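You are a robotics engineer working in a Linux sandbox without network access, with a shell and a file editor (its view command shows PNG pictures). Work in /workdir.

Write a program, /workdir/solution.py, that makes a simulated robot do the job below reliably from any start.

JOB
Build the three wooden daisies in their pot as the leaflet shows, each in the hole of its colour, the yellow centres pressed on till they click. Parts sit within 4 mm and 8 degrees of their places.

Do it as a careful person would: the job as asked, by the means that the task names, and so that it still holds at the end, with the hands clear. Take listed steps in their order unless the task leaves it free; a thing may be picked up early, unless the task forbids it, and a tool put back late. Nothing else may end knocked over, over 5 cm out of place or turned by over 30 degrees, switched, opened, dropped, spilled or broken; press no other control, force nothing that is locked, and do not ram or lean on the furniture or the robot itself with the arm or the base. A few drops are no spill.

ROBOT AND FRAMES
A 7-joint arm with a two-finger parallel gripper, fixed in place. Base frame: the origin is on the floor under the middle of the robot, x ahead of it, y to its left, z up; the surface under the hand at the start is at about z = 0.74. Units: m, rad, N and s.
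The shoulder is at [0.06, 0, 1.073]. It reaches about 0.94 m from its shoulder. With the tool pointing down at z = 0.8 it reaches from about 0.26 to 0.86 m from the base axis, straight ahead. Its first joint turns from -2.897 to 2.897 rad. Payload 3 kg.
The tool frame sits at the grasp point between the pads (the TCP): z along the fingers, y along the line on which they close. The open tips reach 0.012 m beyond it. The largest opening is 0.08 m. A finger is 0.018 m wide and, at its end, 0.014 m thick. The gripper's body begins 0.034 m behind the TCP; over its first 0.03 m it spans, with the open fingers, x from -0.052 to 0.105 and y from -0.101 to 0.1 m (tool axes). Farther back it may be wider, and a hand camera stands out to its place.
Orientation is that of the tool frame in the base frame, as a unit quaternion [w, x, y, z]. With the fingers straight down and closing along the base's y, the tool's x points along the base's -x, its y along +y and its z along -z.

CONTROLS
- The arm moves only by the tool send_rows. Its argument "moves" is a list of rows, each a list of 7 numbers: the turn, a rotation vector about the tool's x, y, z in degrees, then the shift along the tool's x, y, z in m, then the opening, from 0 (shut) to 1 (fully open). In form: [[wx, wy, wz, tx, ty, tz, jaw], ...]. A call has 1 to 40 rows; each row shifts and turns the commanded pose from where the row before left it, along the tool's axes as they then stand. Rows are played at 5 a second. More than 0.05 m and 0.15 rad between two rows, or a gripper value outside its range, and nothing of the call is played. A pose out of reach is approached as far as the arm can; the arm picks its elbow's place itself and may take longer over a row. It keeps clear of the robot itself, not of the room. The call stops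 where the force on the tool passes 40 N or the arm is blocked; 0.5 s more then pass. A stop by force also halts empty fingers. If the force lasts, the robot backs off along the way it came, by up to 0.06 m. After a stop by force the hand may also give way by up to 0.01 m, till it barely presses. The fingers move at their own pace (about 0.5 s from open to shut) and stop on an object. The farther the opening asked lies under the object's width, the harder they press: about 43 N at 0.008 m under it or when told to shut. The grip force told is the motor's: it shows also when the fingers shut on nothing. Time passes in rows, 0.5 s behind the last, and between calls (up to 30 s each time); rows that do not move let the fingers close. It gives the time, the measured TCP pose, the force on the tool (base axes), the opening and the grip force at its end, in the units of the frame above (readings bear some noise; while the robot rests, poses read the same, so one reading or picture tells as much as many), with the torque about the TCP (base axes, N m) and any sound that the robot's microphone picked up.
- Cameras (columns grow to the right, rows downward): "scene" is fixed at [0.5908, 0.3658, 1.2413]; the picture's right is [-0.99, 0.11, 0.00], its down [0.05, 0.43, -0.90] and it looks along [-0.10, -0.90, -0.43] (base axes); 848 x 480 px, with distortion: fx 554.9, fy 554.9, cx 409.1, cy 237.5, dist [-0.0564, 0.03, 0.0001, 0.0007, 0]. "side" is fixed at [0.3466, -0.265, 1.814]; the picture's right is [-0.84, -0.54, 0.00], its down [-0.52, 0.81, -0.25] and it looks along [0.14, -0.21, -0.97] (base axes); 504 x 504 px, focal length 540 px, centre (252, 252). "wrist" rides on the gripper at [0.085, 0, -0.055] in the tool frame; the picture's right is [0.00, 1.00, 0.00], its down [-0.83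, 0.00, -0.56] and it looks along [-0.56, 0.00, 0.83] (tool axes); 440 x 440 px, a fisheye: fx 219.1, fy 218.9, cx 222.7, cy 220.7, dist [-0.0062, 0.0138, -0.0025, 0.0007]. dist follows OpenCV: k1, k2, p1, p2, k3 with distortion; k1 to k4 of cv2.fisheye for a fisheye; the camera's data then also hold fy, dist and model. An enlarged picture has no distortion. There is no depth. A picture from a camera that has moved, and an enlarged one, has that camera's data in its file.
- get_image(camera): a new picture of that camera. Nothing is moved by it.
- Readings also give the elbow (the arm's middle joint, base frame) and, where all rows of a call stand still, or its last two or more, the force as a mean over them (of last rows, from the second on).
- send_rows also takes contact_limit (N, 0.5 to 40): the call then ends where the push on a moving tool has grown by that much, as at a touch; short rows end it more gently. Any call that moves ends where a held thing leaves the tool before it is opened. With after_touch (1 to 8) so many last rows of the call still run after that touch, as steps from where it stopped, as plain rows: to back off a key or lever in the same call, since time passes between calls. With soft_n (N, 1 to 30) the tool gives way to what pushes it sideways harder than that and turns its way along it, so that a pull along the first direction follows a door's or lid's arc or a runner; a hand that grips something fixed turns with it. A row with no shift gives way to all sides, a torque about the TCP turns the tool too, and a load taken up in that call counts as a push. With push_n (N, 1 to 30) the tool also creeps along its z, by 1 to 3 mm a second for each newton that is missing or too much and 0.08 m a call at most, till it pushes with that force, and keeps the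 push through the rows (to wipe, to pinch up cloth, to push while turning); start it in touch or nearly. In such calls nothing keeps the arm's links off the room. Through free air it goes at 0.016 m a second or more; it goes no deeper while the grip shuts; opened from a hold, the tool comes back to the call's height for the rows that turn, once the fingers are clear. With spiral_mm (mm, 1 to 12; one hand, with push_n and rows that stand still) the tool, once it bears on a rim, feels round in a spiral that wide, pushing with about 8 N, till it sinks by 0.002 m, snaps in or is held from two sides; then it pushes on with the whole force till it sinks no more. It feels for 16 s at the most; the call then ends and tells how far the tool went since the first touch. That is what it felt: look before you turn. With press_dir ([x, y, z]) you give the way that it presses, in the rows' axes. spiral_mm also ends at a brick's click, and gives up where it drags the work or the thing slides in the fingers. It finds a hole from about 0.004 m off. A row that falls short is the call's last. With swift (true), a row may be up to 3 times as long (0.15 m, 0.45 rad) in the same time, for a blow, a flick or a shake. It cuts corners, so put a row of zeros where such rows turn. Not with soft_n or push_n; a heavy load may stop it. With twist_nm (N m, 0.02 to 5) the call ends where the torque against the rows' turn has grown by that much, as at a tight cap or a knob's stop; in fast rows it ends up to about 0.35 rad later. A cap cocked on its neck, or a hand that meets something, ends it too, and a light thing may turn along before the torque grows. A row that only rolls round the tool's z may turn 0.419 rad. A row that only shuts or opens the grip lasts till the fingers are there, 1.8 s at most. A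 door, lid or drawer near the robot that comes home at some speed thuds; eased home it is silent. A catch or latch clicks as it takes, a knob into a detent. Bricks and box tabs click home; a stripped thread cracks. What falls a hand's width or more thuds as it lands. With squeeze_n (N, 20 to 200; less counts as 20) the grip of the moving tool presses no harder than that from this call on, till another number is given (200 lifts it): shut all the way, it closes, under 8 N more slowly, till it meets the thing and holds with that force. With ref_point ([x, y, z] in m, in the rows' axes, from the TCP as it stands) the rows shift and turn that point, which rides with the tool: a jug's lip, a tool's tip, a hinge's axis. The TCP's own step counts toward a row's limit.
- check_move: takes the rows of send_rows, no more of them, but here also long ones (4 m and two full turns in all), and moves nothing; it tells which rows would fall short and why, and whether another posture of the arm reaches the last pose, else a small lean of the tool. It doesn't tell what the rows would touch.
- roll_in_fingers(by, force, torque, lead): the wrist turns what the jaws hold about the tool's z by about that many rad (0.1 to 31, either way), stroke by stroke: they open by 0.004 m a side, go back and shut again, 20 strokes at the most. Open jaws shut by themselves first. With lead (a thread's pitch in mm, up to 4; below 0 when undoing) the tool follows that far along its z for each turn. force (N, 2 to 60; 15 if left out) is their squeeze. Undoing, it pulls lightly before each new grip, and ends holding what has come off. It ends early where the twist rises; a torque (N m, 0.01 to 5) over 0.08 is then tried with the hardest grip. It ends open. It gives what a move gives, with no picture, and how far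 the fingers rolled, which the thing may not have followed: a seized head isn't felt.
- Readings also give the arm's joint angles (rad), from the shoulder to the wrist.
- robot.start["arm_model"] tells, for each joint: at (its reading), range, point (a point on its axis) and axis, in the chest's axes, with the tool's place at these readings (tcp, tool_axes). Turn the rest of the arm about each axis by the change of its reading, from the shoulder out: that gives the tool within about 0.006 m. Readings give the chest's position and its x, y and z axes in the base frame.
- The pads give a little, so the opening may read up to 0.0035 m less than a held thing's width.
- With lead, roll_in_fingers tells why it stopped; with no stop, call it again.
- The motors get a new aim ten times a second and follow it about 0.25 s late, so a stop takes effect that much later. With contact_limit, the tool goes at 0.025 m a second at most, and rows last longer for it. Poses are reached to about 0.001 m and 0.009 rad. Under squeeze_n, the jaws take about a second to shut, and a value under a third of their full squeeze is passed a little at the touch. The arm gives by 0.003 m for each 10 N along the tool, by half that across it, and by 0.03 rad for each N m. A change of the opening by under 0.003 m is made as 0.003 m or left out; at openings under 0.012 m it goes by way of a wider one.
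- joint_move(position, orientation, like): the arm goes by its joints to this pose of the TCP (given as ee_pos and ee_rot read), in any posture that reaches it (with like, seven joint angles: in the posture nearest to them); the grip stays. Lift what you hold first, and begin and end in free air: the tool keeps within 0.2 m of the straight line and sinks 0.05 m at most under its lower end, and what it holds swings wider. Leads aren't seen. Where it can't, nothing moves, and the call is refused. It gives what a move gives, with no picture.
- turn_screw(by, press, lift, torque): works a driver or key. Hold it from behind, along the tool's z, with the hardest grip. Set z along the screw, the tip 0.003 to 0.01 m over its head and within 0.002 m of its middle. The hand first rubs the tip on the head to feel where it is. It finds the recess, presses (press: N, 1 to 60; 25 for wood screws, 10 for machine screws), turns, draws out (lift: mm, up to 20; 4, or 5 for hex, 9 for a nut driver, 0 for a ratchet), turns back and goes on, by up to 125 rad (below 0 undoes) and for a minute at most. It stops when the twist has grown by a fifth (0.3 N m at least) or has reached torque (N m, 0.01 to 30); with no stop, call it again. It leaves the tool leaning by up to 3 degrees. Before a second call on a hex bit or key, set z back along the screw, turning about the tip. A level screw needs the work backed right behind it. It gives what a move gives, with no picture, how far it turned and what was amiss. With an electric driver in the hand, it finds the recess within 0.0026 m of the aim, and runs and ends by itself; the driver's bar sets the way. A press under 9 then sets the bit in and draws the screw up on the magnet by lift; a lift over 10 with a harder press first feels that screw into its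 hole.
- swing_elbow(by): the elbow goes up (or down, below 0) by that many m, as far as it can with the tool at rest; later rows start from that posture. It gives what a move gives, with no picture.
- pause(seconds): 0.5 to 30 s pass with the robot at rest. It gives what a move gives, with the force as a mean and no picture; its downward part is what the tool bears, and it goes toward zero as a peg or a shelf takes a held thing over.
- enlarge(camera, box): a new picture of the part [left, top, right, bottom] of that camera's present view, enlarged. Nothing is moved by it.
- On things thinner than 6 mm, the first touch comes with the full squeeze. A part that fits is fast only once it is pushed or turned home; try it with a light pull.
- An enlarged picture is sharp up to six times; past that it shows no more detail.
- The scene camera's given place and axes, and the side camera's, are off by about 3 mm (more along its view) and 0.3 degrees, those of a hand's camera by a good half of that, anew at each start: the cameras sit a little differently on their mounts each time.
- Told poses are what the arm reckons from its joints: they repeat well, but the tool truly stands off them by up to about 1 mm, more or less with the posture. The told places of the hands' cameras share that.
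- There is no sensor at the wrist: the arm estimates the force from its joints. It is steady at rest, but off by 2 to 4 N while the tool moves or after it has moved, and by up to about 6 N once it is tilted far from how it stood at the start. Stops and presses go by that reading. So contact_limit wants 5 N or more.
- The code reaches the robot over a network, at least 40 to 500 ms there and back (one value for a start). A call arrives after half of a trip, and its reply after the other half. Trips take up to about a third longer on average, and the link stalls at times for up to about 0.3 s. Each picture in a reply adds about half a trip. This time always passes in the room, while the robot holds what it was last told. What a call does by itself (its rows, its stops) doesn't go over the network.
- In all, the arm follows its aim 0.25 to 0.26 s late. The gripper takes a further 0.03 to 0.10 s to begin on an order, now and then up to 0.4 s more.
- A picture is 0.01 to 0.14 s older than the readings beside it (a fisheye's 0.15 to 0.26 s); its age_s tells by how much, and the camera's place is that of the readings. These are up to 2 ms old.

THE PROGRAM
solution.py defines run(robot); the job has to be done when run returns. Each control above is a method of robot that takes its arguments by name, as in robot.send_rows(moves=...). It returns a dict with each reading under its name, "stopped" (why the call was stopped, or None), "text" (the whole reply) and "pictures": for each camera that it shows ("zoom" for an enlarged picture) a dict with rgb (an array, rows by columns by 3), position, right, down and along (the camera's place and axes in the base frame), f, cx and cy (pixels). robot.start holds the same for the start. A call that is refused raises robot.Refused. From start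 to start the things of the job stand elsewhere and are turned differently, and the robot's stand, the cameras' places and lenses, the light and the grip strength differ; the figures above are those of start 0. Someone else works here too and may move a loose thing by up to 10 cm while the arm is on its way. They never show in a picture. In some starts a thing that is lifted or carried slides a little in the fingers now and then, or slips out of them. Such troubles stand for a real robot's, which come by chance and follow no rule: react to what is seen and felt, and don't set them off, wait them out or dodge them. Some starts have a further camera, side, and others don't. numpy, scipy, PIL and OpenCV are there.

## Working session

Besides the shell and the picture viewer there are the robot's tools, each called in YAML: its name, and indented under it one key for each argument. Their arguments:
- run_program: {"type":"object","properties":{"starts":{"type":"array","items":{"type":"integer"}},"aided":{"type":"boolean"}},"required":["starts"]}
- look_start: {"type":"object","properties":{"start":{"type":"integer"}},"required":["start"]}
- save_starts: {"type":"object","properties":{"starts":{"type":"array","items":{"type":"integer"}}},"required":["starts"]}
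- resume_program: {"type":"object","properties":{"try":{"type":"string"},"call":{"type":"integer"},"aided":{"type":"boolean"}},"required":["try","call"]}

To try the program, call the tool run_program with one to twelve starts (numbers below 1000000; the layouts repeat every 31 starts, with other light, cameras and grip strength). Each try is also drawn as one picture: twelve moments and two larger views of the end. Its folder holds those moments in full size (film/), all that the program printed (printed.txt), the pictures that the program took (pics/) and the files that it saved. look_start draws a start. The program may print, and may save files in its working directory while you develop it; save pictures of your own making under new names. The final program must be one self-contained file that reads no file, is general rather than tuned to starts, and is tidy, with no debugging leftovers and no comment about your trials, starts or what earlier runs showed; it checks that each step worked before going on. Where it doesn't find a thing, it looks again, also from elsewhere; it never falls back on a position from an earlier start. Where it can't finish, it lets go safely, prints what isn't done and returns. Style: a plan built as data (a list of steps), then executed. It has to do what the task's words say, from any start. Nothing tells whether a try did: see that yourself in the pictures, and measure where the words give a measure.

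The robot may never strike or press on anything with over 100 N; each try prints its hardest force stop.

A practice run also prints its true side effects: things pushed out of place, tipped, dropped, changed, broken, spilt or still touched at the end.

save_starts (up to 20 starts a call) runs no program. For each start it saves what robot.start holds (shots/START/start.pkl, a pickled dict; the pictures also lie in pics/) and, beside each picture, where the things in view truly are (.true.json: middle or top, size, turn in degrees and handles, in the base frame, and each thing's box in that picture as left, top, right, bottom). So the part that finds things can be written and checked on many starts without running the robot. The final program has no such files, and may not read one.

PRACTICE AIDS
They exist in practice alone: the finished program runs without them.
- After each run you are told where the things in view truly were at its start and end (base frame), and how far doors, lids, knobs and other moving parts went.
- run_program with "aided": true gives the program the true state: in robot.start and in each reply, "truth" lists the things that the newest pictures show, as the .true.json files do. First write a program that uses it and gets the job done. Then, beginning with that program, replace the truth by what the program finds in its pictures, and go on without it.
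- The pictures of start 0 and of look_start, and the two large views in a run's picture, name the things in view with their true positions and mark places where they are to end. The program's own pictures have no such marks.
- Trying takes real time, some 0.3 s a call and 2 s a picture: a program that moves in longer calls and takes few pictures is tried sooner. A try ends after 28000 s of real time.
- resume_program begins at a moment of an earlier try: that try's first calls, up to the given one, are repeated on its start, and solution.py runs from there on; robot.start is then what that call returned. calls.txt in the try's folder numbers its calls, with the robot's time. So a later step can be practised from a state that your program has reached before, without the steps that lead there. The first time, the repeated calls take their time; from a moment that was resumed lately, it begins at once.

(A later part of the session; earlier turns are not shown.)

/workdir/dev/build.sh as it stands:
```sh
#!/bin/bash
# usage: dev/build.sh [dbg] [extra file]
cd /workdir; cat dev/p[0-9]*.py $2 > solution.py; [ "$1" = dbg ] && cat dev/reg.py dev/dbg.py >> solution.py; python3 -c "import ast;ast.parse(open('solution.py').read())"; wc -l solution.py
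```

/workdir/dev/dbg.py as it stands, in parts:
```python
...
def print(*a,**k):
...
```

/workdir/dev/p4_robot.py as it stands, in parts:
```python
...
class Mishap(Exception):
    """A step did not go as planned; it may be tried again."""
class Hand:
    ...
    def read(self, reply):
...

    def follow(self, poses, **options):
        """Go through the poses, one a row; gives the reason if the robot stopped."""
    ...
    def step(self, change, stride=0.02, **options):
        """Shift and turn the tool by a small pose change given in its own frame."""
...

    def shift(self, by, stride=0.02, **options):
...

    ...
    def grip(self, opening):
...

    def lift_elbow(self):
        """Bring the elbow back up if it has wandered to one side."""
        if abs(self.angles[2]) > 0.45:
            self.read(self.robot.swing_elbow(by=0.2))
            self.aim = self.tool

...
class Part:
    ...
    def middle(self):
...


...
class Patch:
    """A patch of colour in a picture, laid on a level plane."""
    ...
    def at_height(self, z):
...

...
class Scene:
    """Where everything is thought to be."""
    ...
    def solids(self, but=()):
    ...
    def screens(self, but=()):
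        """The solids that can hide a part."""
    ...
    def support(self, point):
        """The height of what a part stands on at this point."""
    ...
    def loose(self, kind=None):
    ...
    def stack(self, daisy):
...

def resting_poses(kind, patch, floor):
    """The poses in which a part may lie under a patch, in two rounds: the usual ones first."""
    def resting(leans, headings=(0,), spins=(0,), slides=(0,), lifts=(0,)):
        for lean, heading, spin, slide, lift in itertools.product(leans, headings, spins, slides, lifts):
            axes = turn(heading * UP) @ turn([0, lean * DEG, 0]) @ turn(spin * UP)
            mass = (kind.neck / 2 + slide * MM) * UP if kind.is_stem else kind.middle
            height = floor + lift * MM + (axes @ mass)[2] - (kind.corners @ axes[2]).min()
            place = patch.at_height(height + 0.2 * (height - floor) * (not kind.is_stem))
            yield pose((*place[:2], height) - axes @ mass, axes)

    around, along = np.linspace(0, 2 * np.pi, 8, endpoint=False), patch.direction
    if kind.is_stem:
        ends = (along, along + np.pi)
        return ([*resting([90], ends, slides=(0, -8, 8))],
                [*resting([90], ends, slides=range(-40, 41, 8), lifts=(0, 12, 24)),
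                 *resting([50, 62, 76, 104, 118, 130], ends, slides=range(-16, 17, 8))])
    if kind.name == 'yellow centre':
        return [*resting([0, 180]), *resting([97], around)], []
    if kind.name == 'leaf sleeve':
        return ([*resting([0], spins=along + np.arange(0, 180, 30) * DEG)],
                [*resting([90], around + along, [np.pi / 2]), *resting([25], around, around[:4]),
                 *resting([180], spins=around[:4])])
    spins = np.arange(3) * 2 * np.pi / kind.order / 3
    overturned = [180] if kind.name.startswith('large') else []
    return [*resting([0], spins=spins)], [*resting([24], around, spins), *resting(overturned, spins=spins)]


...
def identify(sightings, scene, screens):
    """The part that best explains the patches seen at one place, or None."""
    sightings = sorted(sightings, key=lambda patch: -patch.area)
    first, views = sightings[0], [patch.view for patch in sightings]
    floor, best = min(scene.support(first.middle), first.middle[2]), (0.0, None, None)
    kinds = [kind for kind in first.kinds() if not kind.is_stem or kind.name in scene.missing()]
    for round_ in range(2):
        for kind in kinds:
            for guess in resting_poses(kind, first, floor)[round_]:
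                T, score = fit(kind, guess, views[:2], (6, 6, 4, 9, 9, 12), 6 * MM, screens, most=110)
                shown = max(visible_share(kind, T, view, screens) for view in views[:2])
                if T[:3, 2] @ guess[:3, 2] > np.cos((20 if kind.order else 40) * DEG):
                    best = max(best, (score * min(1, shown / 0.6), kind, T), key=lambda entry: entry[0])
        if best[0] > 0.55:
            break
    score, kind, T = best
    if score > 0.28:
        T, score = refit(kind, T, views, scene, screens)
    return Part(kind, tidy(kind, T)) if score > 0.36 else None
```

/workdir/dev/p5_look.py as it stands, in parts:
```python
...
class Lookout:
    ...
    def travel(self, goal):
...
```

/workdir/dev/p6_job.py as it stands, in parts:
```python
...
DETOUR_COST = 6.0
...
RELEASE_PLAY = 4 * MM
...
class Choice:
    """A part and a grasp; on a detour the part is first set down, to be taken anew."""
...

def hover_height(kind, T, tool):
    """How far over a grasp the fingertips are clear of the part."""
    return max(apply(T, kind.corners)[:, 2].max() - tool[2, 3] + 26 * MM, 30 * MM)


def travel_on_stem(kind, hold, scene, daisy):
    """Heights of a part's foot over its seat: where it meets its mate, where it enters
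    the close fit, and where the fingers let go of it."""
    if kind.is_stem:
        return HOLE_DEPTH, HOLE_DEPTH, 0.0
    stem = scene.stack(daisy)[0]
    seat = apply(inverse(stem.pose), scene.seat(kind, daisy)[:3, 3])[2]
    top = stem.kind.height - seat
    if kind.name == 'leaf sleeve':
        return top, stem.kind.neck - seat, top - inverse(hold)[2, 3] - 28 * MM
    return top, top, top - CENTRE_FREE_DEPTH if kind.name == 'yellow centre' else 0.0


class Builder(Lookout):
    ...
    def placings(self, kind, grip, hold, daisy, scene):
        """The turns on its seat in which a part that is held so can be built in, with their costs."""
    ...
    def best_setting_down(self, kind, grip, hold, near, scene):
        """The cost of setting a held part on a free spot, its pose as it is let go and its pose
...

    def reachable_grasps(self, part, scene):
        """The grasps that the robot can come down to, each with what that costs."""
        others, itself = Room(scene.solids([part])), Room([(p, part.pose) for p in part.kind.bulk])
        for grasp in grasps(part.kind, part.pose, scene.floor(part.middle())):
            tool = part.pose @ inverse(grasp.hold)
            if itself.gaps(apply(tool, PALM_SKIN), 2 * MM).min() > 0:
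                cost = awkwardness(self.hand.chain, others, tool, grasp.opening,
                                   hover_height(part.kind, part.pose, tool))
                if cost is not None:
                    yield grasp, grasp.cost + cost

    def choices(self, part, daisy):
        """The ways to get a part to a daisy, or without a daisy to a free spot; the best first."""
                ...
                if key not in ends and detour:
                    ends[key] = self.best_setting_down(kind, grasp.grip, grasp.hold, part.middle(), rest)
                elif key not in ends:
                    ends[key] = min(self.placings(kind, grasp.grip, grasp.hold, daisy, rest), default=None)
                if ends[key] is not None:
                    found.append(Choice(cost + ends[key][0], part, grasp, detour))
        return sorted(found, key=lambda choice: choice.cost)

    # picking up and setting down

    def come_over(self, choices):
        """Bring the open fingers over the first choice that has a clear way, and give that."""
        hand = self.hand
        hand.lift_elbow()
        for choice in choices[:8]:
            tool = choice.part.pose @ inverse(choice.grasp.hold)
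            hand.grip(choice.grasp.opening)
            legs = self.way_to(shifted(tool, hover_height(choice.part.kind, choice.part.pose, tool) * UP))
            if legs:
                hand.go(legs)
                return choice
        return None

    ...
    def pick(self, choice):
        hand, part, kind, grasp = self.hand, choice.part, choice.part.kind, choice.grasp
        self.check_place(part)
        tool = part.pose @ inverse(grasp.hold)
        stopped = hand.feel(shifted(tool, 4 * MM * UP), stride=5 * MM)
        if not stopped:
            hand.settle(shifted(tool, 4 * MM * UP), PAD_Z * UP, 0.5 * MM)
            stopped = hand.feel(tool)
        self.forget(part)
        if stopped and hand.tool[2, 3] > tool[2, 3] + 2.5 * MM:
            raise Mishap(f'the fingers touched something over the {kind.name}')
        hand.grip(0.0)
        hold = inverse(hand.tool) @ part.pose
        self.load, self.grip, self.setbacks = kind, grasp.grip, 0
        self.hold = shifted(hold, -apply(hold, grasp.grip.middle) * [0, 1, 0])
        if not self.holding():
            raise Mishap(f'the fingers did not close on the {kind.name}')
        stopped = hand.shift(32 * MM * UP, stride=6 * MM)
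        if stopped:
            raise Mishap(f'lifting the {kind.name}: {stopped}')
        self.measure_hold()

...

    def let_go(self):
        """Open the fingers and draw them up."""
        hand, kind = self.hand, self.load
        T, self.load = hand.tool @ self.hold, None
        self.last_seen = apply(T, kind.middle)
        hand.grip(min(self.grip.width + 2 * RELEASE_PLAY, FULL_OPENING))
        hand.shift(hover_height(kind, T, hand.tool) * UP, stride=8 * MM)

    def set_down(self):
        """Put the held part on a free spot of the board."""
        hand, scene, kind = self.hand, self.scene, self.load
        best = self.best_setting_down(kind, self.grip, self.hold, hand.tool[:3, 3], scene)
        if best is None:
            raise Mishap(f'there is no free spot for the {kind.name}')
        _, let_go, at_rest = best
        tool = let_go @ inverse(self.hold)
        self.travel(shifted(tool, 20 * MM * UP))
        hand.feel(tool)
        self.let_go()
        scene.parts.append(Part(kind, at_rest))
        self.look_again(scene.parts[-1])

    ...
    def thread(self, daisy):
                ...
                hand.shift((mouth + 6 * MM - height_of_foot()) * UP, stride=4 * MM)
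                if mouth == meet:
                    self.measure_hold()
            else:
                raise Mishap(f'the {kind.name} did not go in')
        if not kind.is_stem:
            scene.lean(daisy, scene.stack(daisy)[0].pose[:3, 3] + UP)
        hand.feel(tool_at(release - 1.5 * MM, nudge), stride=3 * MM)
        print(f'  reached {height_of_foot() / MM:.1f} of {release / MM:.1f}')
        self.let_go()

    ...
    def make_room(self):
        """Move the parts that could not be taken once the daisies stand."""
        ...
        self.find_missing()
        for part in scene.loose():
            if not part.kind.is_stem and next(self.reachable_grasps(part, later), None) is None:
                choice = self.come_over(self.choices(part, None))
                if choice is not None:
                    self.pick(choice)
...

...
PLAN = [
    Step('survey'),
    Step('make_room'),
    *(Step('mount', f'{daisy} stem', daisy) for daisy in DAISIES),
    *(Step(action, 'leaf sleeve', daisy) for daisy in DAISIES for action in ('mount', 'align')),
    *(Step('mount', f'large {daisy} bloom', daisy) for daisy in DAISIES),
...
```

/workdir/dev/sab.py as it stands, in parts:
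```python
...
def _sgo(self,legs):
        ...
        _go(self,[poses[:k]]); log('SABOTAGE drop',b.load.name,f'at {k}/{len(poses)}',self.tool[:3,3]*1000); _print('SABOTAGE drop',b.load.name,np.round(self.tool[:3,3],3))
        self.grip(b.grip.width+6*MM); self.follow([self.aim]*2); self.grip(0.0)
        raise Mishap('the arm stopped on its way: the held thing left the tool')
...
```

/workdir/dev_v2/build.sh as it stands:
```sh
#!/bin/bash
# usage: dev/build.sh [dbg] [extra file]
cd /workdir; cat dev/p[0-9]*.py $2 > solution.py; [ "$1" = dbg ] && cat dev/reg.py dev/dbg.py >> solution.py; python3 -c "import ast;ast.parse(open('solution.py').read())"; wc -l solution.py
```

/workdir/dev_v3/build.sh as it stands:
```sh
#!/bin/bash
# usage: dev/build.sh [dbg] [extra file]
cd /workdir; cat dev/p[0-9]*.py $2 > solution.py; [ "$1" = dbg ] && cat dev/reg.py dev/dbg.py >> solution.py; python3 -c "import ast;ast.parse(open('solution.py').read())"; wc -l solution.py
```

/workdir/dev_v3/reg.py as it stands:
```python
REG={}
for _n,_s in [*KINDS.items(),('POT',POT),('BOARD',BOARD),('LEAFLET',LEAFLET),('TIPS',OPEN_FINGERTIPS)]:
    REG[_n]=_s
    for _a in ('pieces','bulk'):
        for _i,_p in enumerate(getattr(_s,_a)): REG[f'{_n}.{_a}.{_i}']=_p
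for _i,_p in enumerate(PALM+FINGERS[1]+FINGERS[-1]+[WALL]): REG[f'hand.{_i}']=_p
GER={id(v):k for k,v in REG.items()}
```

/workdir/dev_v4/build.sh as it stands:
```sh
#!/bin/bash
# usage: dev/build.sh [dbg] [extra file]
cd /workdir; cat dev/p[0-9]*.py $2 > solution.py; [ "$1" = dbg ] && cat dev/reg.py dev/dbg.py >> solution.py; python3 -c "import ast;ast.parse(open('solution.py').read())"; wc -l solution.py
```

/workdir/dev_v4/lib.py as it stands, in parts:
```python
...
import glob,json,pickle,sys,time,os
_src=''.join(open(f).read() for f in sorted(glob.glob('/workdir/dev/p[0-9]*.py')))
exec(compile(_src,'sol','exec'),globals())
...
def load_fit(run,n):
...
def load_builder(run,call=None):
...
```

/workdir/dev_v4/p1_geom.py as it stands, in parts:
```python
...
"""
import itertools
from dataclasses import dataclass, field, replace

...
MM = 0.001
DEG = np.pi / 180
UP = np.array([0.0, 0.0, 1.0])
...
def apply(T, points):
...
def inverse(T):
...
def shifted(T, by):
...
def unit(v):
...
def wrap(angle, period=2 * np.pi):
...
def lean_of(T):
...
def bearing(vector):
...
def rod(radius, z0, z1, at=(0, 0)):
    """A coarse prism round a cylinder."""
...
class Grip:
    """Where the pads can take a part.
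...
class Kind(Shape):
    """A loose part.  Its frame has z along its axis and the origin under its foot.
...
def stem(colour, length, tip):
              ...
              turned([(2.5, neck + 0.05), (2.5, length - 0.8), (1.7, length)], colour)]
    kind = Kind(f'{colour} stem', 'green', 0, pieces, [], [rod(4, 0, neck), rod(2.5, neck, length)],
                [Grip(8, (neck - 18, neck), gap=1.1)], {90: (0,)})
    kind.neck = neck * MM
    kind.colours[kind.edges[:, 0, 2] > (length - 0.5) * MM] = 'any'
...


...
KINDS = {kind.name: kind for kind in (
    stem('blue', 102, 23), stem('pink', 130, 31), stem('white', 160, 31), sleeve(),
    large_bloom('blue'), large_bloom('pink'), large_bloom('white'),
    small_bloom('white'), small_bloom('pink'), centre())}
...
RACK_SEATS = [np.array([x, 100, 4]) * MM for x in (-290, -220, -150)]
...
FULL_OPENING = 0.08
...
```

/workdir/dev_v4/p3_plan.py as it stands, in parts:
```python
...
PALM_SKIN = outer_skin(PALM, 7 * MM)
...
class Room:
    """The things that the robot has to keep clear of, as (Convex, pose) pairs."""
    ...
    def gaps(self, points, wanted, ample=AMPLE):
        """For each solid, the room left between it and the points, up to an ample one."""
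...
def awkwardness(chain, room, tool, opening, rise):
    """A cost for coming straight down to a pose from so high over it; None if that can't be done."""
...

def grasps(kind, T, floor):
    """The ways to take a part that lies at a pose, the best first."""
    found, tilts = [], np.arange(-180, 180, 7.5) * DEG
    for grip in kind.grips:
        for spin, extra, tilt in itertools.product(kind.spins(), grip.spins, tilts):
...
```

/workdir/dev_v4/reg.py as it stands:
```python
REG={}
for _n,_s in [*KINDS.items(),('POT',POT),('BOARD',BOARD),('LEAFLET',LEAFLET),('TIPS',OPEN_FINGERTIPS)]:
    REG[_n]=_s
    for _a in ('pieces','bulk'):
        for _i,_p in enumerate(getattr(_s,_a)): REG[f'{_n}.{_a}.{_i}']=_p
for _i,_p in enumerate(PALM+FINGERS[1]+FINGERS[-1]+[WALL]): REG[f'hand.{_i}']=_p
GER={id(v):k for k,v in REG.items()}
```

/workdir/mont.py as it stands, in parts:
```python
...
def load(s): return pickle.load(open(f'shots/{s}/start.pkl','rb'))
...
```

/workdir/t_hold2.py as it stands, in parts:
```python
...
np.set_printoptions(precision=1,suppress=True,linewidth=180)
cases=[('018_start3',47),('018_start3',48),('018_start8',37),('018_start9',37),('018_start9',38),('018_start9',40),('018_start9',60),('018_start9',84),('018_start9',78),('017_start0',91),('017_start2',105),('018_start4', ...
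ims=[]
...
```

```bash
cd /workdir && cat > ed.py <<'E'
def sub(f,a,b):
    s=open(f).read(); assert s.count(a)==1,(f,s.count(a),a[:60]); open(f,'w').write(s.replace(a,b))
def between(f,a,b,new):
    s=open(f).read(); assert s.count(a)==1,(f,s.count(a),a[:60]); i=s.index(a); j=s.index(b,i); open(f,'w').write(s[:i]+new+s[j:])
G,V,P,R,L,J,D=('/workdir/dev/'+n+'.py' for n in 'p1_geom p2_vision p3_plan p4_robot p5_look p6_job dbg'.split())
E
python3 - <<'E'
from ed import *
sub(G,'''    kind = Kind(f'{colour} stem', 'green', 0, pieces, [], [rod(4, 0, neck), rod(2.5, neck, length)],
                [Grip(8, (neck - 18, neck), gap=1.1)], {90: (0,)})
''','''    grips = [Grip(8, (top - 18, top), gap=1.1, cost=4.0 * (top < neck))
             for top in np.linspace(neck, 18, 2 + neck // 40)]
    kind = Kind(f'{colour} stem', 'green', 0, pieces, [], [rod(4, 0, neck), rod(2.5, neck, length)],
                grips + [Grip(5, (length - 16, length), gap=1.1, cost=5.0)], {90: (0,)})
''')
sub(R,"def resting_poses(kind, patch, floor):","def resting_poses(kind, patch, scene):")
sub(R,'''    around, along = np.linspace(0, 2 * np.pi, 8, endpoint=False), patch.direction
    if kind.is_stem:
        ends = (along, along + np.pi)
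        return ([*resting([90], ends, slides=(0, -8, 8))],
''','''    around, along = np.linspace(0, 2 * np.pi, 8, endpoint=False), patch.direction
    floor = min(scene.support(patch.middle), patch.middle[2])
    if kind.is_stem:
        ends, away = (along, along + np.pi), unit((patch.middle - patch.eye) * [1, 1, 0])
        feet = [patch.at_height(floor) + (k * MM - patch.length / 2) * away for k in range(-20, 10, 6)]
        feet += [*apply(scene.board, RACK_SEATS)]
        return ([*resting([90], ends, slides=(0, -8, 8)), *map(upright, feet)],
''')
sub(R,"    floor, best = min(scene.support(first.middle), first.middle[2]), (0.0, None, None)\n","    best = 0.0, None, None\n")
sub(R,"resting_poses(kind, first, floor)","resting_poses(kind, first, scene)")
sub(R,'''    def lift_elbow(self):''','''    def shut(self):
        """Shut the empty fingers."""
        self.grip(0.0)
        if self.opening > 2.5 * MM:
            self.grip(self.opening + 12 * MM)
            raise Mishap('something is between the fingers')

    def lift_elbow(self):''')
sub(J,"            hand.grip(0.0)\n            arcs","            hand.shut()\n            arcs")
sub(J,"        hand.grip(0.0)\n        self.travel(shifted(tool, 20 * MM * UP))","        hand.shut()\n        self.travel(shifted(tool, 20 * MM * UP))")
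between(J,"    def let_go(self):","    def set_down(self):",'''    def let_go(self, around=()):
        """Open the fingers and draw them up, clear of the load and of the parts around."""
        hand, part, self.load = self.hand, Part(self.load, self.hand.tool @ self.hold), None
        self.last_seen = part.middle()
        hand.grip(min(self.grip.width + 2 * RELEASE_PLAY, FULL_OPENING))
        hand.shift(max(hover_height(other, hand.tool) for other in (part, *around)) * UP, stride=8 * MM)

''')
between(J,"def hover_height(","def travel_on_stem",'''def hover_height(part, tool):
    """How far over a pose the fingertips are clear of a part."""
    return max(apply(part.pose, part.kind.corners)[:, 2].max() - tool[2, 3] + 26 * MM, 30 * MM)


''')
sub(J,'''awkwardness(self.hand.chain, others, tool, grasp.opening,
                                   hover_height(part.kind, part.pose, tool))''','''awkwardness(self.hand.chain, others, tool, grasp.opening, hover_height(part, tool))''')
sub(J,"hover_height(choice.part.kind, choice.part.pose, tool)","hover_height(choice.part, tool)")
sub(J,"""{release / MM:.1f}')
        self.let_go()""","""{release / MM:.1f}')
        self.let_go(scene.stack(daisy))""")
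s=open('dev/sab.py').read()
s=s.replace("self.grip(b.grip.width+6*MM); self.follow([self.aim]*2); self.grip(0.0)","self.jaw=b.grip.width+6*MM; self.follow([self.aim]+poses[k:k+12:2]+[poses[min(k+12,len(poses)-1)]]*2); self.grip(0.0)")
open('dev/sab.py','w').write(s)
E
cat >> dev/lib.py <<'E'
def load_ident(run,n):
    d=load_fit(run,n); sc=Scene(**d['scene'],parts=[Part(KINDS[a],T,da) for a,T,da in d['parts']])
    return [Patch(**s) for s in d['sightings']],sc,d['truth']
E
cat > t_id.py <<'E'
exec(open('dev/lib.py').read())
np.set_printoptions(precision=1,suppress=True,linewidth=180)
for run,ns in (('019_start3',(54,57,60,61,63,65,80,94)),('019_start14',(43,)),('019_start12',(58,61))):
    for n in ns:
        s,sc,tr=load_ident('runs/'+run,n); t=time.time(); p=identify(s,sc,sc.screens())
        print(run,n,p and (p.kind.name,p.middle()*1000,round(lean_of(p.pose)/DEG)),f'{time.time()-t:.1f}s')
        if p and n in (43,58,60,94):
            b=load_builder('runs/'+run); b.scene=sc; sc.parts.append(p); t=time.time()
            c=b.choices(p,p.kind.name.split()[0]); print('    ',len(c),[(round(x.cost,1),round(x.grasp.tilt/DEG),x.grasp.grip.span*1000,x.detour) for x in c[:3]],f'{time.time()-t:.1f}s')
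E
python3 t_id.py
```

```text
019_start3 54 None 1.3s
019_start3 57 None 0.5s
019_start3 60 ('pink stem', array([719.1, 275.9, 813.6]), 0) 0.5s
     4 [(np.float64(0.0), 0, array([81., 99.]), False), (np.float64(0.0), 0, array([81., 99.]), False), (np.float64(0.0), 0, array([81., 99.]), False)] 9.0s
019_start3 61 None 1.2s
019_start3 63 None 1.4s
019_start3 65 None 1.5s
019_start3 80 ('pink stem', array([721. , 278.1, 813.8]), 0) 0.6s
019_start3 94 ('pink stem', array([675.5, 333.6, 753.1]), 91) 0.7s
     9 [(np.float64(9.2), 60, array([81., 99.]), False), (np.float64(11.6), -82, array([114., 130.]), False), (np.float64(12.2), -82, array([114., 130.]), False)] 1.6s
019_start14 43 ('blue stem', array([739.9, 142.2, 753.1]), 92) 1.0s
     24 [(np.float64(15.5), -98, array([ 0., 18.]), True), (np.float64(15.6), -105, array([ 0., 18.]), True), (np.float64(15.7), -82, array([ 0., 18.]), True)] 1.9s
019_start12 58 ('white stem', array([778.1,  81.2, 753.4]), 92) 5.1s
     0 [] 0.7s
019_start12 61 ('white stem', array([778.7,  81.2, 752.9]), 92) 9.8s
```

```bash
cd /workdir && python3 - <<'E'
from ed import *
between(J,"    def reachable_grasps(self, part, scene):","    # picking up and setting down",'''    def approach_cost(self, part, scene):
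        """A function that tells what it costs to come down to a grasp, or None if that can't be done."""
        others, itself = Room(scene.solids([part])), Room([(p, part.pose) for p in part.kind.bulk])

        def cost(grasp):
            tool = part.pose @ inverse(grasp.hold)
            if itself.gaps(apply(tool, PALM_SKIN), 2 * MM).min() <= 0:
                return None
            return awkwardness(self.hand.chain, others, tool, grasp.opening, hover_height(part, tool))
        return functools.cache(cost)

    def choices(self, part, daisy):
        """The ways to get a part to a daisy, or without a daisy to a free spot; the best first."""
        kind, scene, found, ends = part.kind, self.scene, [], {}
        rest = replace(scene, parts=[other for other in scene.parts if other is not part])
        approach = self.approach_cost(part, scene)
        options = [(grasp.cost + (DETOUR_COST if detour else ((grasp.tilt / DEG + 4) / 35) ** 2), grasp, detour)
                   for grasp in grasps(part, scene) for detour in {True, daisy is None}]
        for cost, grasp, detour in sorted(options, key=lambda option: option[0]):
            worthwhile = found[3].cost - 0.5 if len(found) > 3 else np.inf
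            if cost > worthwhile or approach(grasp) is None or cost + approach(grasp) > worthwhile:
                continue
            skew = wrap(bearing(grasp.hold[1, :2]), np.pi) if kind.order == 2 else 0
            key = detour, grasp.grip, *np.round([grasp.tilt, skew, 200 * grasp.hold[2, 3]], 1)
            if key not in ends and detour:
                ends[key] = self.best_setting_down(kind, grasp.grip, grasp.hold, part.middle(), rest)
            elif key not in ends:
                ends[key] = min(self.placings(kind, grasp.grip, grasp.hold, daisy, rest), default=None)
            if ends[key] is not None:
                found.append(Choice(cost + approach(grasp) + ends[key][0], part, grasp, detour))
                found.sort(key=lambda choice: choice.cost)
        return found

''')
sub(J,'''            if not part.kind.is_stem and next(self.reachable_grasps(part, later), None) is None:
''','''            costs = map(self.approach_cost(part, later), grasps(part, later))
            if not part.kind.is_stem and all(cost is None for cost in costs):
''')
sub(P,'''def grasps(kind, T, floor):
    """The ways to take a part that lies at a pose, the best first."""
    found, tilts = [], np.arange(-180, 180, 7.5) * DEG
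''','''def grasps(part, scene):
    """The ways to take a part where it lies, the best first."""
    kind, T, floor = part.kind, part.pose, scene.floor(part.middle())
    found, tilts = [], np.arange(-180, 180, 7.5) * DEG
''')
sub(J,'''        for part in scene.loose():
            costs = map(self.approach_cost(part, later), grasps(part, later))
            if not part.kind.is_stem and all(cost is None for cost in costs):
''','''        for part in [part for part in scene.loose() if not part.kind.is_stem]:
            if all(cost is None for cost in map(self.approach_cost(part, later), grasps(part, later))):
''')
sub(G,"import itertools\n","import functools\nimport itertools\n")
E
python3 --version; python3 t_id.py | grep -v None; cat > t_ch.py <<'E'
import sys
exec(open(sys.argv[1]+'/lib.py').read().replace('/workdir/dev/','/workdir/'+sys.argv[1]+'/'))
for run in ('017_start0','017_start9'):
  calls=sorted(int(f[:-4]) for f in os.listdir(f'runs/{run}/states'))
  for c in calls:
    d=pickle.load(open(f'runs/{run}/states/{c}.pkl','rb')); b=load_builder('runs/'+run,c)
    have=[p for p in b.scene.parts if p.daisy]; step=[s for s in PLAN if s.action=='mount'][min(len(have),13)]
    if b.scene.pot is None or len(have)==14: continue
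    t=time.time(); ch=sorted([x for p in b.scene.loose(KINDS[step.part]) for x in b.choices(p,step.daisy)],key=lambda x:x.cost)
    print(run,step.part,[(float(round(x.cost,1)),round(x.grasp.tilt/DEG),int(x.detour)) for x in ch[:3]],f'{time.time()-t:.1f}s')
E
python3 t_ch.py dev_v4 > /tmp/a.txt & python3 t_ch.py dev > /tmp/b.txt; wait; paste -d'|' /tmp/a.txt <(cut -d'[' -f2 /tmp/b.txt) | cut -c5-200
```

```text
Python 3.13.15
019_start3 60 ('pink stem', array([719.1, 275.9, 813.6]), 0) 0.6s
     4 [(np.float64(0.1), 0, array([81., 99.]), False), (np.float64(0.1), 0, array([81., 99.]), False), (np.float64(0.1), 0, array([81., 99.]), False)] 1.9s
019_start3 80 ('pink stem', array([721. , 278.1, 813.8]), 0) 0.5s
019_start3 94 ('pink stem', array([675.5, 333.6, 753.1]), 91) 0.7s
     12 [(np.float64(9.2), 60, array([81., 99.]), False), (np.float64(11.6), -82, array([114., 130.]), False), (np.float64(12.2), -82, array([114., 130.]), False)] 1.5s
019_start14 43 ('blue stem', array([739.9, 142.2, 753.1]), 92) 0.9s
     24 [(np.float64(15.5), -98, array([ 0., 18.]), True), (np.float64(15.6), -105, array([ 0., 18.]), True), (np.float64(15.7), -82, array([ 0., 18.]), True)] 1.9s
019_start12 58 ('white stem', array([778.1,  81.2, 753.4]), 92) 4.9s
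     0 [] 0.7s
019_start12 61 ('white stem', array([778.7,  81.2, 752.9]), 92) 9.9s
start0 blue stem [(0.0, 0, 0), (0.0, 0, 0), (0.0, 0, 0)] 4.0s|(0.1, 0, 0), (0.1, 0, 0), (0.1, 0, 0)] 1.7s
start0 blue stem [(0.0, 0, 0), (0.0, 0, 0), (0.0, 0, 0)] 4.0s|(0.1, 0, 0), (0.1, 0, 0), (0.1, 0, 0)] 1.8s
start0 pink stem [(0.0, 0, 0), (0.0, 0, 0), (0.0, 0, 0)] 3.7s|(0.1, 0, 0), (0.1, 0, 0), (0.2, 0, 0)] 2.1s
start0 white stem [(0.0, 0, 0), (0.0, 0, 0), (0.0, 0, 0)] 5.3s|(0.1, 0, 0), (0.1, 0, 0), (0.2, 0, 0)] 2.7s
start0 leaf sleeve [(0.8, -7, 0), (0.8, -15, 0), (0.8, 7, 0)] 15.2s|(0.8, -7, 0), (0.8, -15, 0), (0.8, 7, 0)] 4.7s
start0 leaf sleeve [(1.0, 15, 0), (1.0, 15, 0), (1.1, 15, 0)] 10.6s|(1.0, 15, 0), (1.0, 15, 0), (1.1, 15, 0)] 3.2s
start0 leaf sleeve [(1.3, -7, 0), (1.4, -15, 0), (1.5, 0, 0)] 4.0s|(1.3, -7, 0), (1.4, -15, 0), (1.5, 0, 0)] 1.1s
start0 large blue bloom [(0.9, 7, 0), (0.9, -7, 0), (0.9, -7, 0)] 1.6s|(0.9, 0, 0), (0.9, 0, 0), (1.0, 0, 0)] 0.5s
start0 large pink bloom [(0.8, 0, 0), (0.8, 0, 0), (0.8, 0, 0)] 2.1s|(0.8, 0, 0), (0.8, 0, 0), (0.9, 0, 0)] 0.6s
start0 large white bloom [(2.1, -30, 0), (2.4, 30, 0), (2.7, -30, 0)] 2.0s|(2.1, -30, 0), (2.4, 30, 0), (2.7, -30, 0)] 1.9s
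start0 small white bloom [(2.8, 0, 0), (2.9, 0, 0), (3.0, 0, 0)] 0.9s|(2.8, 0, 0), (2.9, 0, 0), (3.0, 0, 0)] 0.6s
start0 small pink bloom [] 1.1s|] 1.1s
start0 yellow centre [(1.7, 0, 0), (1.7, 0, 0), (1.7, 0, 0)] 11.8s|(1.7, 0, 0), (1.7, 0, 0), (1.7, 0, 0)] 5.4s
start0 yellow centre [(1.6, 0, 0), (1.6, 0, 0), (1.6, 0, 0)] 7.4s|(1.6, 0, 0), (1.6, 0, 0), (1.6, 0, 0)] 3.0s
start0 yellow centre [(1.6, 0, 0), (1.6, 0, 0), (1.6, 0, 0)] 7.5s|(1.6, 0, 0), (1.6, 0, 0), (1.6, 0, 0)] 3.1s
start0 yellow centre [(2.3, -22, 0), (2.3, -22, 0), (2.3, -22, 0)] 3.2s|(2.2, 0, 0), (2.2, 0, 0), (2.3, 0, 0)] 1.9s
start0 yellow centre [(2.3, -22, 0), (2.3, -22, 0), (2.3, -22, 0)] 3.2s|(2.2, 0, 0), (2.2, 0, 0), (2.3, 0, 0)] 1.9s
start9 blue stem [(0.0, 0, 0), (0.0, 0, 0), (0.0, 0, 0)] 3.0s|(0.1, 0, 0), (0.1, 0, 0), (0.1, 0, 0)] 1.7s
start9 blue stem [(0.0, 0, 0), (0.0, 0, 0), (0.0, 0, 0)] 2.9s|(0.1, 0, 0), (0.1, 0, 0), (0.1, 0, 0)] 1.7s
start9 pink stem [(0.0, 0, 0), (0.0, 0, 0), (0.0, 0, 0)] 2.9s|(0.0, 0, 0), (0.0, 0, 0), (0.0, 0, 0)] 2.2s
start9 white stem [(0.0, 0, 0), (0.0, 0, 0), (0.0, 0, 0)] 3.6s|(0.1, 0, 0), (0.1, 0, 0), (0.2, 0, 0)] 2.7s
start9 leaf sleeve [(0.5, 0, 0), (0.5, 0, 0), (0.5, 0, 0)] 11.3s|(0.5, 0, 0), (0.5, 0, 0), (0.5, 0, 0)] 4.7s
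start9 leaf sleeve [(1.3, -15, 0), (1.3, -7, 0), (1.4, 7, 0)] 7.0s|(1.3, -15, 0), (1.3, -7, 0), (1.4, 7, 0)] 3.4s
start9 leaf sleeve [(2.2, -22, 0), (2.2, -30, 0), (2.3, 22, 0)] 4.1s|(2.2, -22, 0), (2.2, -30, 0), (2.3, 22, 0)] 2.0s
start9 large blue bloom [(0.9, 0, 0), (0.9, 0, 0), (1.0, -7, 0)] 1.6s|(0.9, 0, 0), (0.9, 0, 0), (0.9, 0, 0)] 0.6s
start9 large pink bloom [(1.3, -15, 0), (1.4, 15, 0), (1.4, 15, 0)] 2.1s|(1.3, -15, 0), (1.4, 15, 0), (1.4, 15, 0)] 1.3s
start9 large white bloom [(0.8, -7, 0), (0.9, 7, 0), (0.9, 7, 0)] 1.7s|(0.8, -7, 0), (0.9, 0, 0), (0.9, 0, 0)] 0.5s
start9 small white bloom [(3.2, 0, 0), (3.2, 0, 0), (3.2, 7, 0)] 0.6s|(3.2, 0, 0), (3.2, 0, 0), (3.2, 7, 0)] 0.5s
start9 small pink bloom [] 0.9s|] 1.1s
start9 small pink bloom [] 0.0s|] 0.0s
```

```bash
cd /workdir && dev/build.sh dbg dev/sab.py
```

```text
2185 solution.py
```

run_program:
  starts: [3,8,9,13,14,15]
  aided: true

```text
start 3: the program ran to its end; ended at 442 s after 336 calls; force stops 0; side effects: none; picture: runs/020_start3/film.png
truly, at the start (base frame, m): short stem middle [0.75, 0.27, 0.804], turned -90.0 degrees; leaf sleeve middle [0.705, 0.273, 0.762], turned -57.0 degrees; large blue bloom middle [0.767, 0.106, 0.756], turned -146.0 degrees; medium stem middle [0.75, 0.34, 0.818], turned -90.0 degrees; leaf sleeve middle [0.625, 0.324, 0.762], turned -101.0 degrees; large pink bloom middle [0.69, -0.186, 0.756], turned -83.0 degrees; small white bloom middle [0.635, -0.04, 0.759], turned -90.0 degrees; long stem middle [0.75, 0.41, 0.833], turned -90.0 degrees; leaf sleeve middle [0.64, 0.459, 0.762], turned 16.0 degrees; large white bloom middle [0.682, -0.299, 0.752], turned -4.0 degrees; small pink bloom middle [0.635, -0.125, 0.759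], turned -90.0 degrees; daisy centre middle [0.509, 0.083, 0.756], turned -128.0 degrees; daisy centre middle [0.53, 0.355, 0.756], turned 31.0 degrees; daisy centre middle [0.372, 0.303, 0.747], turned -115.0 degrees; daisy pot middle [0.63, 0.12, 0.777], turned -90.0 degrees; daisy work board middle [0.65, 0.12, 0.756], turned -90.0 degrees
truly, at the end (base frame, m): short stem middle [0.609, 0.086, 0.832], turned -94.0 degrees; leaf sleeve middle [0.67, 0.119, 0.818], turned 35.0 degrees; large blue bloom middle [0.526, -0.023, 0.756], turned 180.0 degrees; medium stem middle [0.61, 0.155, 0.846], turned -105.0 degrees; leaf sleeve middle [0.609, 0.086, 0.818], turned -85.0 degrees; large pink bloom middle [0.69, -0.186, 0.756], turned -83.0 degrees; small white bloom middle [0.635, -0.04, 0.759], turned -90.0 degrees; long stem middle [0.67, 0.119, 0.861], turned -119.0 degrees; leaf sleeve middle [0.609, 0.155, 0.818], turned -30.0 degrees; large white bloom middle [0.682, -0.301, 0.748], turned -5.0 degrees; small pink bloom middle [0.635, -0.125, 0.759], turned -90.0 degrees; daisy centre middle [0.509, 0.083, 0.756], turned -127.0 degrees; daisy centre middle [0.53, 0.355, 0.756], turned 31.0 degrees; daisy centre middle [0.372, 0.303, 0.747], turned -115.0 degrees; daisy pot middle [0.63, 0.12, 0.777], turned -90.0 degrees; daisy work board middle [0.65, 0.12, 0.756], turned -90.0 degrees
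SABOTAGE drop white stem [0.65 0.2  0.95]
mount the white stem of the white daisy: the arm stopped on its way: the held thing left the tool
SABOTAGE spin 32
mount the leaf sleeve of the blue daisy: the leaf sleeve is not where it was
SABOTAGE spin 29
The three daisies are built.

start 8: the program ran to its end; ended at 547 s after 470 calls; force stops 0; side effects: none; picture: runs/020_start8/film.png
truly, at the start (base frame, m): short stem middle [0.75, 0.07, 0.804], turned -90.0 degrees; leaf sleeve middle [0.766, -0.007, 0.762], turned -60.0 degrees; large blue bloom middle [0.73, -0.225, 0.756], turned -90.0 degrees; medium stem middle [0.75, 0.14, 0.818], turned -90.0 degrees; leaf sleeve middle [0.649, 0.039, 0.762], turned 55.0 degrees; large pink bloom middle [0.715, -0.436, 0.756], turned 138.0 degrees; small white bloom middle [0.635, -0.24, 0.759], turned -90.0 degrees; long stem middle [0.75, 0.21, 0.833], turned -90.0 degrees; leaf sleeve middle [0.694, 0.22, 0.762], turned 80.0 degrees; large white bloom middle [0.826, -0.362, 0.754], turned 117.0 degrees; small pink bloom middle [0.635, -0.325, 0.759], turned -90.0 degrees; daisy centre middle [0.54, 0.07, 0.756], turned -90.0 degrees; daisy centre middle [0.388, 0.154, 0.747], turned 136.0 degrees; daisy centre middle [0.562, 0.202, 0.756], turned -88.0 degrees; daisy pot middle [0.63, -0.08, 0.777], turned -90.0 degrees; daisy work board middle [0.65, -0.08, 0.756], turned -90.0 degrees
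truly, at the end (base frame, m): short stem middle [0.61, -0.115, 0.832], turned -114.0 degrees; leaf sleeve middle [0.766, -0.007, 0.762], turned -60.0 degrees; large blue bloom middle [0.73, -0.225, 0.756], turned -90.0 degrees; medium stem middle [0.61, -0.045, 0.846], turned -57.0 degrees; leaf sleeve middle [0.665, 0.11, 0.762], turned 117.0 degrees; large pink bloom middle [0.715, -0.436, 0.756], turned 138.0 degrees; small white bloom middle [0.635, -0.24, 0.759], turned -90.0 degrees; long stem middle [0.73, -0.157, 0.753], turned 157.0 degrees; leaf sleeve middle [0.694, 0.22, 0.762], turned 80.0 degrees; large white bloom middle [0.827, -0.362, 0.753], turned 117.0 degrees; small pink bloom middle [0.635, -0.325, 0.759], turned -90.0 degrees; daisy centre middle [0.54, 0.07, 0.756], turned -90.0 degrees; daisy centre middle [0.388, 0.154, 0.747], turned 136.0 degrees; daisy centre middle [0.562, 0.202, 0.756], turned -88.0 degrees; daisy pot middle [0.63, -0.08, 0.777], turned -90.0 degrees; daisy work board middle [0.65, -0.08, 0.756], turned -90.0 degrees
SABOTAGE drop blue stem [ 0.7  -0.02  0.89]
mount the blue stem of the blue daisy: the arm stopped on its way: the held thing left the tool
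SABOTAGE drop pink stem [0.65 0.05 0.9 ]
mount the pink stem of the pink daisy: the arm stopped on its way: the held thing left the tool
SABOTAGE drop white stem [0.71 0.12 0.91]
mount the white stem of the white daisy: the arm stopped on its way: the held thing left the tool
mount the white stem of the white daisy: things have moved near the white stem
mount the white stem of the white daisy: the white stem did not go in
mount the white stem of the white daisy: the white stem did not go in
mount the white stem of the white daisy: the white stem did not go in
mount the white stem of the white daisy: the white stem does not show on its seat
mount the white stem of the white daisy: no white stem can be reached
mount the white stem of the white daisy: no white stem can be reached
Not done: mount the white stem of the white daisy; mount the leaf sleeve of the blue daisy; align the leaf sleeve of the blue daisy; mount the leaf sleeve of the pink daisy; align the leaf sleeve of the pink daisy; mount the leaf sleeve of the white daisy; align the leaf sleeve of the white daisy; mount the large blue bloom of the blue daisy; mount the large pink bloom of the pink daisy; mount the large white bloom of the white daisy; mount the small white bloom of the pink daisy; mount the small pink bloom of the white daisy; mount the yellow centre of the blue daisy; press the yellow centre of the blue daisy; mount the yellow centre of the pink daisy; press the yellow centre of the pink daisy; mount the yellow centre of the white daisy; press the yellow centre of the white daisy; inspect; withdraw

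start 9: the program ran to its end; ended at 493 s after 369 calls; force stops 0; side effects: none; picture: runs/020_start9/film.png
truly, at the start (base frame, m): short stem middle [0.75, 0.07, 0.804], turned -90.0 degrees; leaf sleeve middle [0.784, 0.032, 0.762], turned -91.0 degrees; large blue bloom middle [0.779, -0.139, 0.756], turned -154.0 degrees; medium stem middle [0.75, 0.14, 0.818], turned -90.0 degrees; leaf sleeve middle [0.666, -0.201, 0.762], turned 2.0 degrees; large pink bloom middle [0.742, -0.481, 0.756], turned 23.0 degrees; small white bloom middle [0.635, -0.24, 0.759], turned -90.0 degrees; long stem middle [0.75, 0.21, 0.833], turned -90.0 degrees; leaf sleeve middle [0.661, 0.187, 0.762], turned 167.0 degrees; large white bloom middle [0.749, -0.347, 0.756], turned 26.0 degrees; small pink bloom middle [0.635, -0.325, 0.759], turned -90.0 degrees; daisy centre middle [0.54, 0.07, 0.756], turned -90.0 degrees; daisy centre middle [0.471, 0.158, 0.747], turned -59.0 degrees; daisy centre middle [0.556, 0.307, 0.756], turned 69.0 degrees; daisy pot middle [0.63, -0.08, 0.777], turned -90.0 degrees; daisy work board middle [0.65, -0.08, 0.756], turned -90.0 degrees
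truly, at the end (base frame, m): short stem middle [0.609, -0.114, 0.832], turned 63.0 degrees; leaf sleeve middle [0.609, -0.045, 0.818], turned -33.0 degrees; large blue bloom middle [0.526, -0.218, 0.756], turned -174.0 degrees; medium stem middle [0.609, -0.045, 0.846], turned -92.0 degrees; leaf sleeve middle [0.673, -0.221, 0.759], turned 30.0 degrees; large pink bloom middle [0.742, -0.481, 0.756], turned 23.0 degrees; small white bloom middle [0.635, -0.24, 0.759], turned -90.0 degrees; long stem middle [0.67, -0.08, 0.861], turned 16.0 degrees; leaf sleeve middle [0.609, -0.114, 0.818], turned -89.0 degrees; large white bloom middle [0.749, -0.347, 0.756], turned 26.0 degrees; small pink bloom middle [0.635, -0.325, 0.759], turned -90.0 degrees; daisy centre middle [0.54, 0.07, 0.756], turned -90.0 degrees; daisy centre middle [0.471, 0.158, 0.747], turned -59.0 degrees; daisy centre middle [0.556, 0.307, 0.756], turned 69.0 degrees; daisy pot middle [0.63, -0.08, 0.777], turned -90.0 degrees; daisy work board middle [0.65, -0.08, 0.756], turned -90.0 degrees
SABOTAGE drop blue stem [ 0.65 -0.13  0.89]
mount the blue stem of the blue daisy: the arm stopped on its way: the held thing left the tool
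SABOTAGE drop pink stem [0.66 0.07 0.88]
mount the pink stem of the pink daisy: the arm stopped on its way: the held thing left the tool
SABOTAGE drop white stem [ 0.7  -0.08  0.95]
mount the white stem of the white daisy: the arm stopped on its way: the held thing left the tool
SABOTAGE spin 8
SABOTAGE spin 15
SABOTAGE spin -16
mount the leaf sleeve of the white daisy: no leaf sleeve can be reached
mount the leaf sleeve of the white daisy: no leaf sleeve can be reached
mount the leaf sleeve of the white daisy: no leaf sleeve can be reached
mount the leaf sleeve of the white daisy: no leaf sleeve can be reached
mount the leaf sleeve of the white daisy: no leaf sleeve can be reached
mount the leaf sleeve of the white daisy: no leaf sleeve can be reached
mount the leaf sleeve of the white daisy: no leaf sleeve can be reached
mount the leaf sleeve of the white daisy: no leaf sleeve can be reached
Not done: mount the leaf sleeve of the white daisy; align the leaf sleeve of the white daisy; mount the large blue bloom of the blue daisy; mount the large pink bloom of the pink daisy; mount the large white bloom of the white daisy; mount the small white bloom of the pink daisy; mount the small pink bloom of the white daisy; mount the yellow centre of the blue daisy; press the yellow centre of the blue daisy; mount the yellow centre of the pink daisy; press the yellow centre of the pink daisy; mount the yellow centre of the white daisy; press the yellow centre of the white daisy; inspect; withdraw

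start 13: the program ran to its end; ended at 808 s after 453 calls; force stops 0; side effects: none; picture: runs/020_start13/film.png
truly, at the start (base frame, m): short stem middle [0.75, 0.22, 0.804], turned -90.0 degrees; leaf sleeve middle [0.786, -0.056, 0.762], turned 91.0 degrees; large blue bloom middle [0.711, -0.052, 0.756], turned 29.0 degrees; medium stem middle [0.75, 0.29, 0.818], turned -90.0 degrees; leaf sleeve middle [0.761, 0.174, 0.762], turned 25.0 degrees; large pink bloom middle [0.612, -0.252, 0.756], turned 94.0 degrees; small white bloom middle [0.635, -0.09, 0.759], turned -90.0 degrees; long stem middle [0.75, 0.36, 0.833], turned -90.0 degrees; leaf sleeve middle [0.655, 0.304, 0.762], turned -19.0 degrees; large white bloom middle [0.709, -0.312, 0.756], turned 78.0 degrees; small pink bloom middle [0.635, -0.175, 0.759], turned -90.0 degrees; daisy centre middle [0.54, 0.22, 0.756], turned -90.0 degrees; daisy centre middle [0.503, 0.305, 0.756], turned 50.0 degrees; daisy centre middle [0.347, 0.308, 0.747], turned -46.0 degrees; daisy pot middle [0.63, 0.07, 0.777], turned -90.0 degrees; daisy work board middle [0.65, 0.07, 0.756], turned -90.0 degrees
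truly, at the end (base frame, m): short stem middle [0.611, 0.036, 0.832], turned -166.0 degrees; leaf sleeve middle [0.669, 0.071, 0.818], turned -163.0 degrees; large blue bloom middle [0.711, -0.052, 0.756], turned 29.0 degrees; medium stem middle [0.61, 0.105, 0.846], turned -166.0 degrees; leaf sleeve middle [0.61, 0.104, 0.818], turned -36.0 degrees; large pink bloom middle [0.612, -0.252, 0.756], turned 94.0 degrees; small white bloom middle [0.635, -0.09, 0.759], turned -90.0 degrees; long stem middle [0.668, 0.071, 0.861], turned -56.0 degrees; leaf sleeve middle [0.611, 0.036, 0.818], turned 84.0 degrees; large white bloom middle [0.709, -0.312, 0.756], turned 78.0 degrees; small pink bloom middle [0.635, -0.175, 0.759], turned -90.0 degrees; daisy centre middle [0.54, 0.22, 0.756], turned -90.0 degrees; daisy centre middle [0.503, 0.305, 0.756], turned 50.0 degrees; daisy centre middle [0.347, 0.308, 0.747], turned -46.0 degrees; daisy pot middle [0.63, 0.07, 0.777], turned -90.0 degrees; daisy work board middle [0.65, 0.07, 0.756], turned -90.0 degrees
mount the blue stem of the blue daisy: the blue stem did not go in
SABOTAGE spin -27
mount the leaf sleeve of the blue daisy: the leaf sleeve is not where it was
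The leaf sleeve of the blue daisy may not point as the leaflet shows.
SABOTAGE spin -11
The leaf sleeve of the pink daisy may not point as the leaflet shows.
SABOTAGE spin -27
The leaf sleeve of the white daisy may not point as the leaflet shows.
The three daisies are built.

start 14: the program ran to its end; ended at 521 s after 377 calls; force stops 0; side effects: none; picture: runs/020_start14/film.png
truly, at the start (base frame, m): short stem middle [0.75, 0.22, 0.804], turned -90.0 degrees; leaf sleeve middle [0.767, 0.063, 0.762], turned -34.0 degrees; large blue bloom middle [0.756, -0.054, 0.756], turned -50.0 degrees; medium stem middle [0.75, 0.29, 0.818], turned -90.0 degrees; leaf sleeve middle [0.655, 0.279, 0.762], turned 178.0 degrees; large pink bloom middle [0.817, -0.199, 0.756], turned -12.0 degrees; small white bloom middle [0.635, -0.09, 0.759], turned -90.0 degrees; long stem middle [0.75, 0.36, 0.833], turned -90.0 degrees; leaf sleeve middle [0.812, 0.408, 0.762], turned -147.0 degrees; large white bloom middle [0.625, -0.301, 0.756], turned 126.0 degrees; small pink bloom middle [0.635, -0.175, 0.759], turned -90.0 degrees; daisy centre middle [0.5, -0.04, 0.756], turned 158.0 degrees; daisy centre middle [0.498, 0.309, 0.756], turned 87.0 degrees; daisy centre middle [0.551, 0.365, 0.756], turned 115.0 degrees; daisy pot middle [0.63, 0.07, 0.777], turned -90.0 degrees; daisy work board middle [0.65, 0.07, 0.756], turned -90.0 degrees
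truly, at the end (base frame, m): short stem middle [0.61, 0.035, 0.832], turned -17.0 degrees; leaf sleeve middle [0.67, 0.07, 0.818], turned 38.0 degrees; large blue bloom middle [0.756, -0.054, 0.756], turned -50.0 degrees; medium stem middle [0.612, 0.104, 0.846], turned -88.0 degrees; leaf sleeve middle [0.61, 0.036, 0.818], turned -90.0 degrees; large pink bloom middle [0.817, -0.199, 0.756], turned -12.0 degrees; small white bloom middle [0.635, -0.09, 0.759], turned -90.0 degrees; long stem middle [0.67, 0.07, 0.861], turned 11.0 degrees; leaf sleeve middle [0.611, 0.105, 0.818], turned 149.0 degrees; large white bloom middle [0.625, -0.301, 0.756], turned 126.0 degrees; small pink bloom middle [0.635, -0.175, 0.759], turned -90.0 degrees; daisy centre middle [0.5, -0.04, 0.756], turned 158.0 degrees; daisy centre middle [0.498, 0.309, 0.756], turned 87.0 degrees; daisy centre middle [0.551, 0.365, 0.756], turned 115.0 degrees; daisy pot middle [0.63, 0.07, 0.777], turned -90.0 degrees; daisy work board middle [0.65, 0.07, 0.756], turned -90.0 degrees
SABOTAGE drop blue stem [0.74 0.19 0.86]
mount the blue stem of the blue daisy: the arm stopped on its way: the held thing left the tool
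SABOTAGE drop white stem [0.73 0.18 0.92]
mount the white stem of the white daisy: the arm stopped on its way: the held thing left the tool
SABOTAGE spin 8
The leaf sleeve of the white daisy may not point as the leaflet shows.
The three daisies are built.

start 15: the program ran to its end; ended at 496 s after 335 calls; force stops 0; side effects: none; picture: runs/020_start15/film.png
truly, at the start (base frame, m): short stem middle [0.8, 0.07, 0.804], turned -90.0 degrees; leaf sleeve middle [0.678, 0.105, 0.762], turned 102.0 degrees; large blue bloom middle [0.821, -0.048, 0.756], turned 7.0 degrees; medium stem middle [0.8, 0.14, 0.818], turned -90.0 degrees; leaf sleeve middle [0.754, 0.028, 0.762], turned 108.0 degrees; large pink bloom middle [0.693, -0.397, 0.756], turned 104.0 degrees; small white bloom middle [0.685, -0.24, 0.759], turned -90.0 degrees; long stem middle [0.8, 0.21, 0.833], turned -90.0 degrees; leaf sleeve middle [0.734, 0.254, 0.762], turned -178.0 degrees; large white bloom middle [0.842, -0.414, 0.756], turned -20.0 degrees; small pink bloom middle [0.685, -0.325, 0.759], turned -90.0 degrees; daisy centre middle [0.59, 0.07, 0.756], turned -90.0 degrees; daisy centre middle [0.548, 0.194, 0.756], turned -145.0 degrees; daisy centre middle [0.604, 0.202, 0.756], turned 14.0 degrees
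truly, at the end (base frame, m): short stem middle [0.659, -0.114, 0.832], turned -45.0 degrees; leaf sleeve middle [0.659, -0.114, 0.818], turned 89.0 degrees; large blue bloom middle [0.574, -0.221, 0.756], turned 60.0 degrees; medium stem middle [0.662, -0.047, 0.846], turned -105.0 degrees; leaf sleeve middle [0.72, -0.081, 0.818], turned 30.0 degrees; large pink bloom middle [0.693, -0.397, 0.756], turned 104.0 degrees; small white bloom middle [0.685, -0.24, 0.759], turned -90.0 degrees; long stem middle [0.72, -0.08, 0.861], turned -120.0 degrees; leaf sleeve middle [0.661, -0.046, 0.818], turned -28.0 degrees; large white bloom middle [0.842, -0.414, 0.756], turned -20.0 degrees; small pink bloom middle [0.685, -0.325, 0.759], turned -90.0 degrees; daisy centre middle [0.59, 0.07, 0.756], turned -90.0 degrees; daisy centre middle [0.548, 0.194, 0.756], turned -145.0 degrees; daisy centre middle [0.604, 0.202, 0.756], turned 14.0 degrees; daisy pot middle [0.68, -0.08, 0.777], turned -90.0 degrees; daisy work board middle [0.7, -0.08, 0.756], turned -90.0 degrees
SABOTAGE drop blue stem [ 0.7  -0.12  0.89]
mount the blue stem of the blue daisy: the arm stopped on its way: the held thing left the tool
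SABOTAGE spin 25
SABOTAGE spin -32
The leaf sleeve of the pink daisy may not point as the leaflet shows.
SABOTAGE spin 24
withdraw: the arm stopped on its way: it fell short
The three daisies are built.
```

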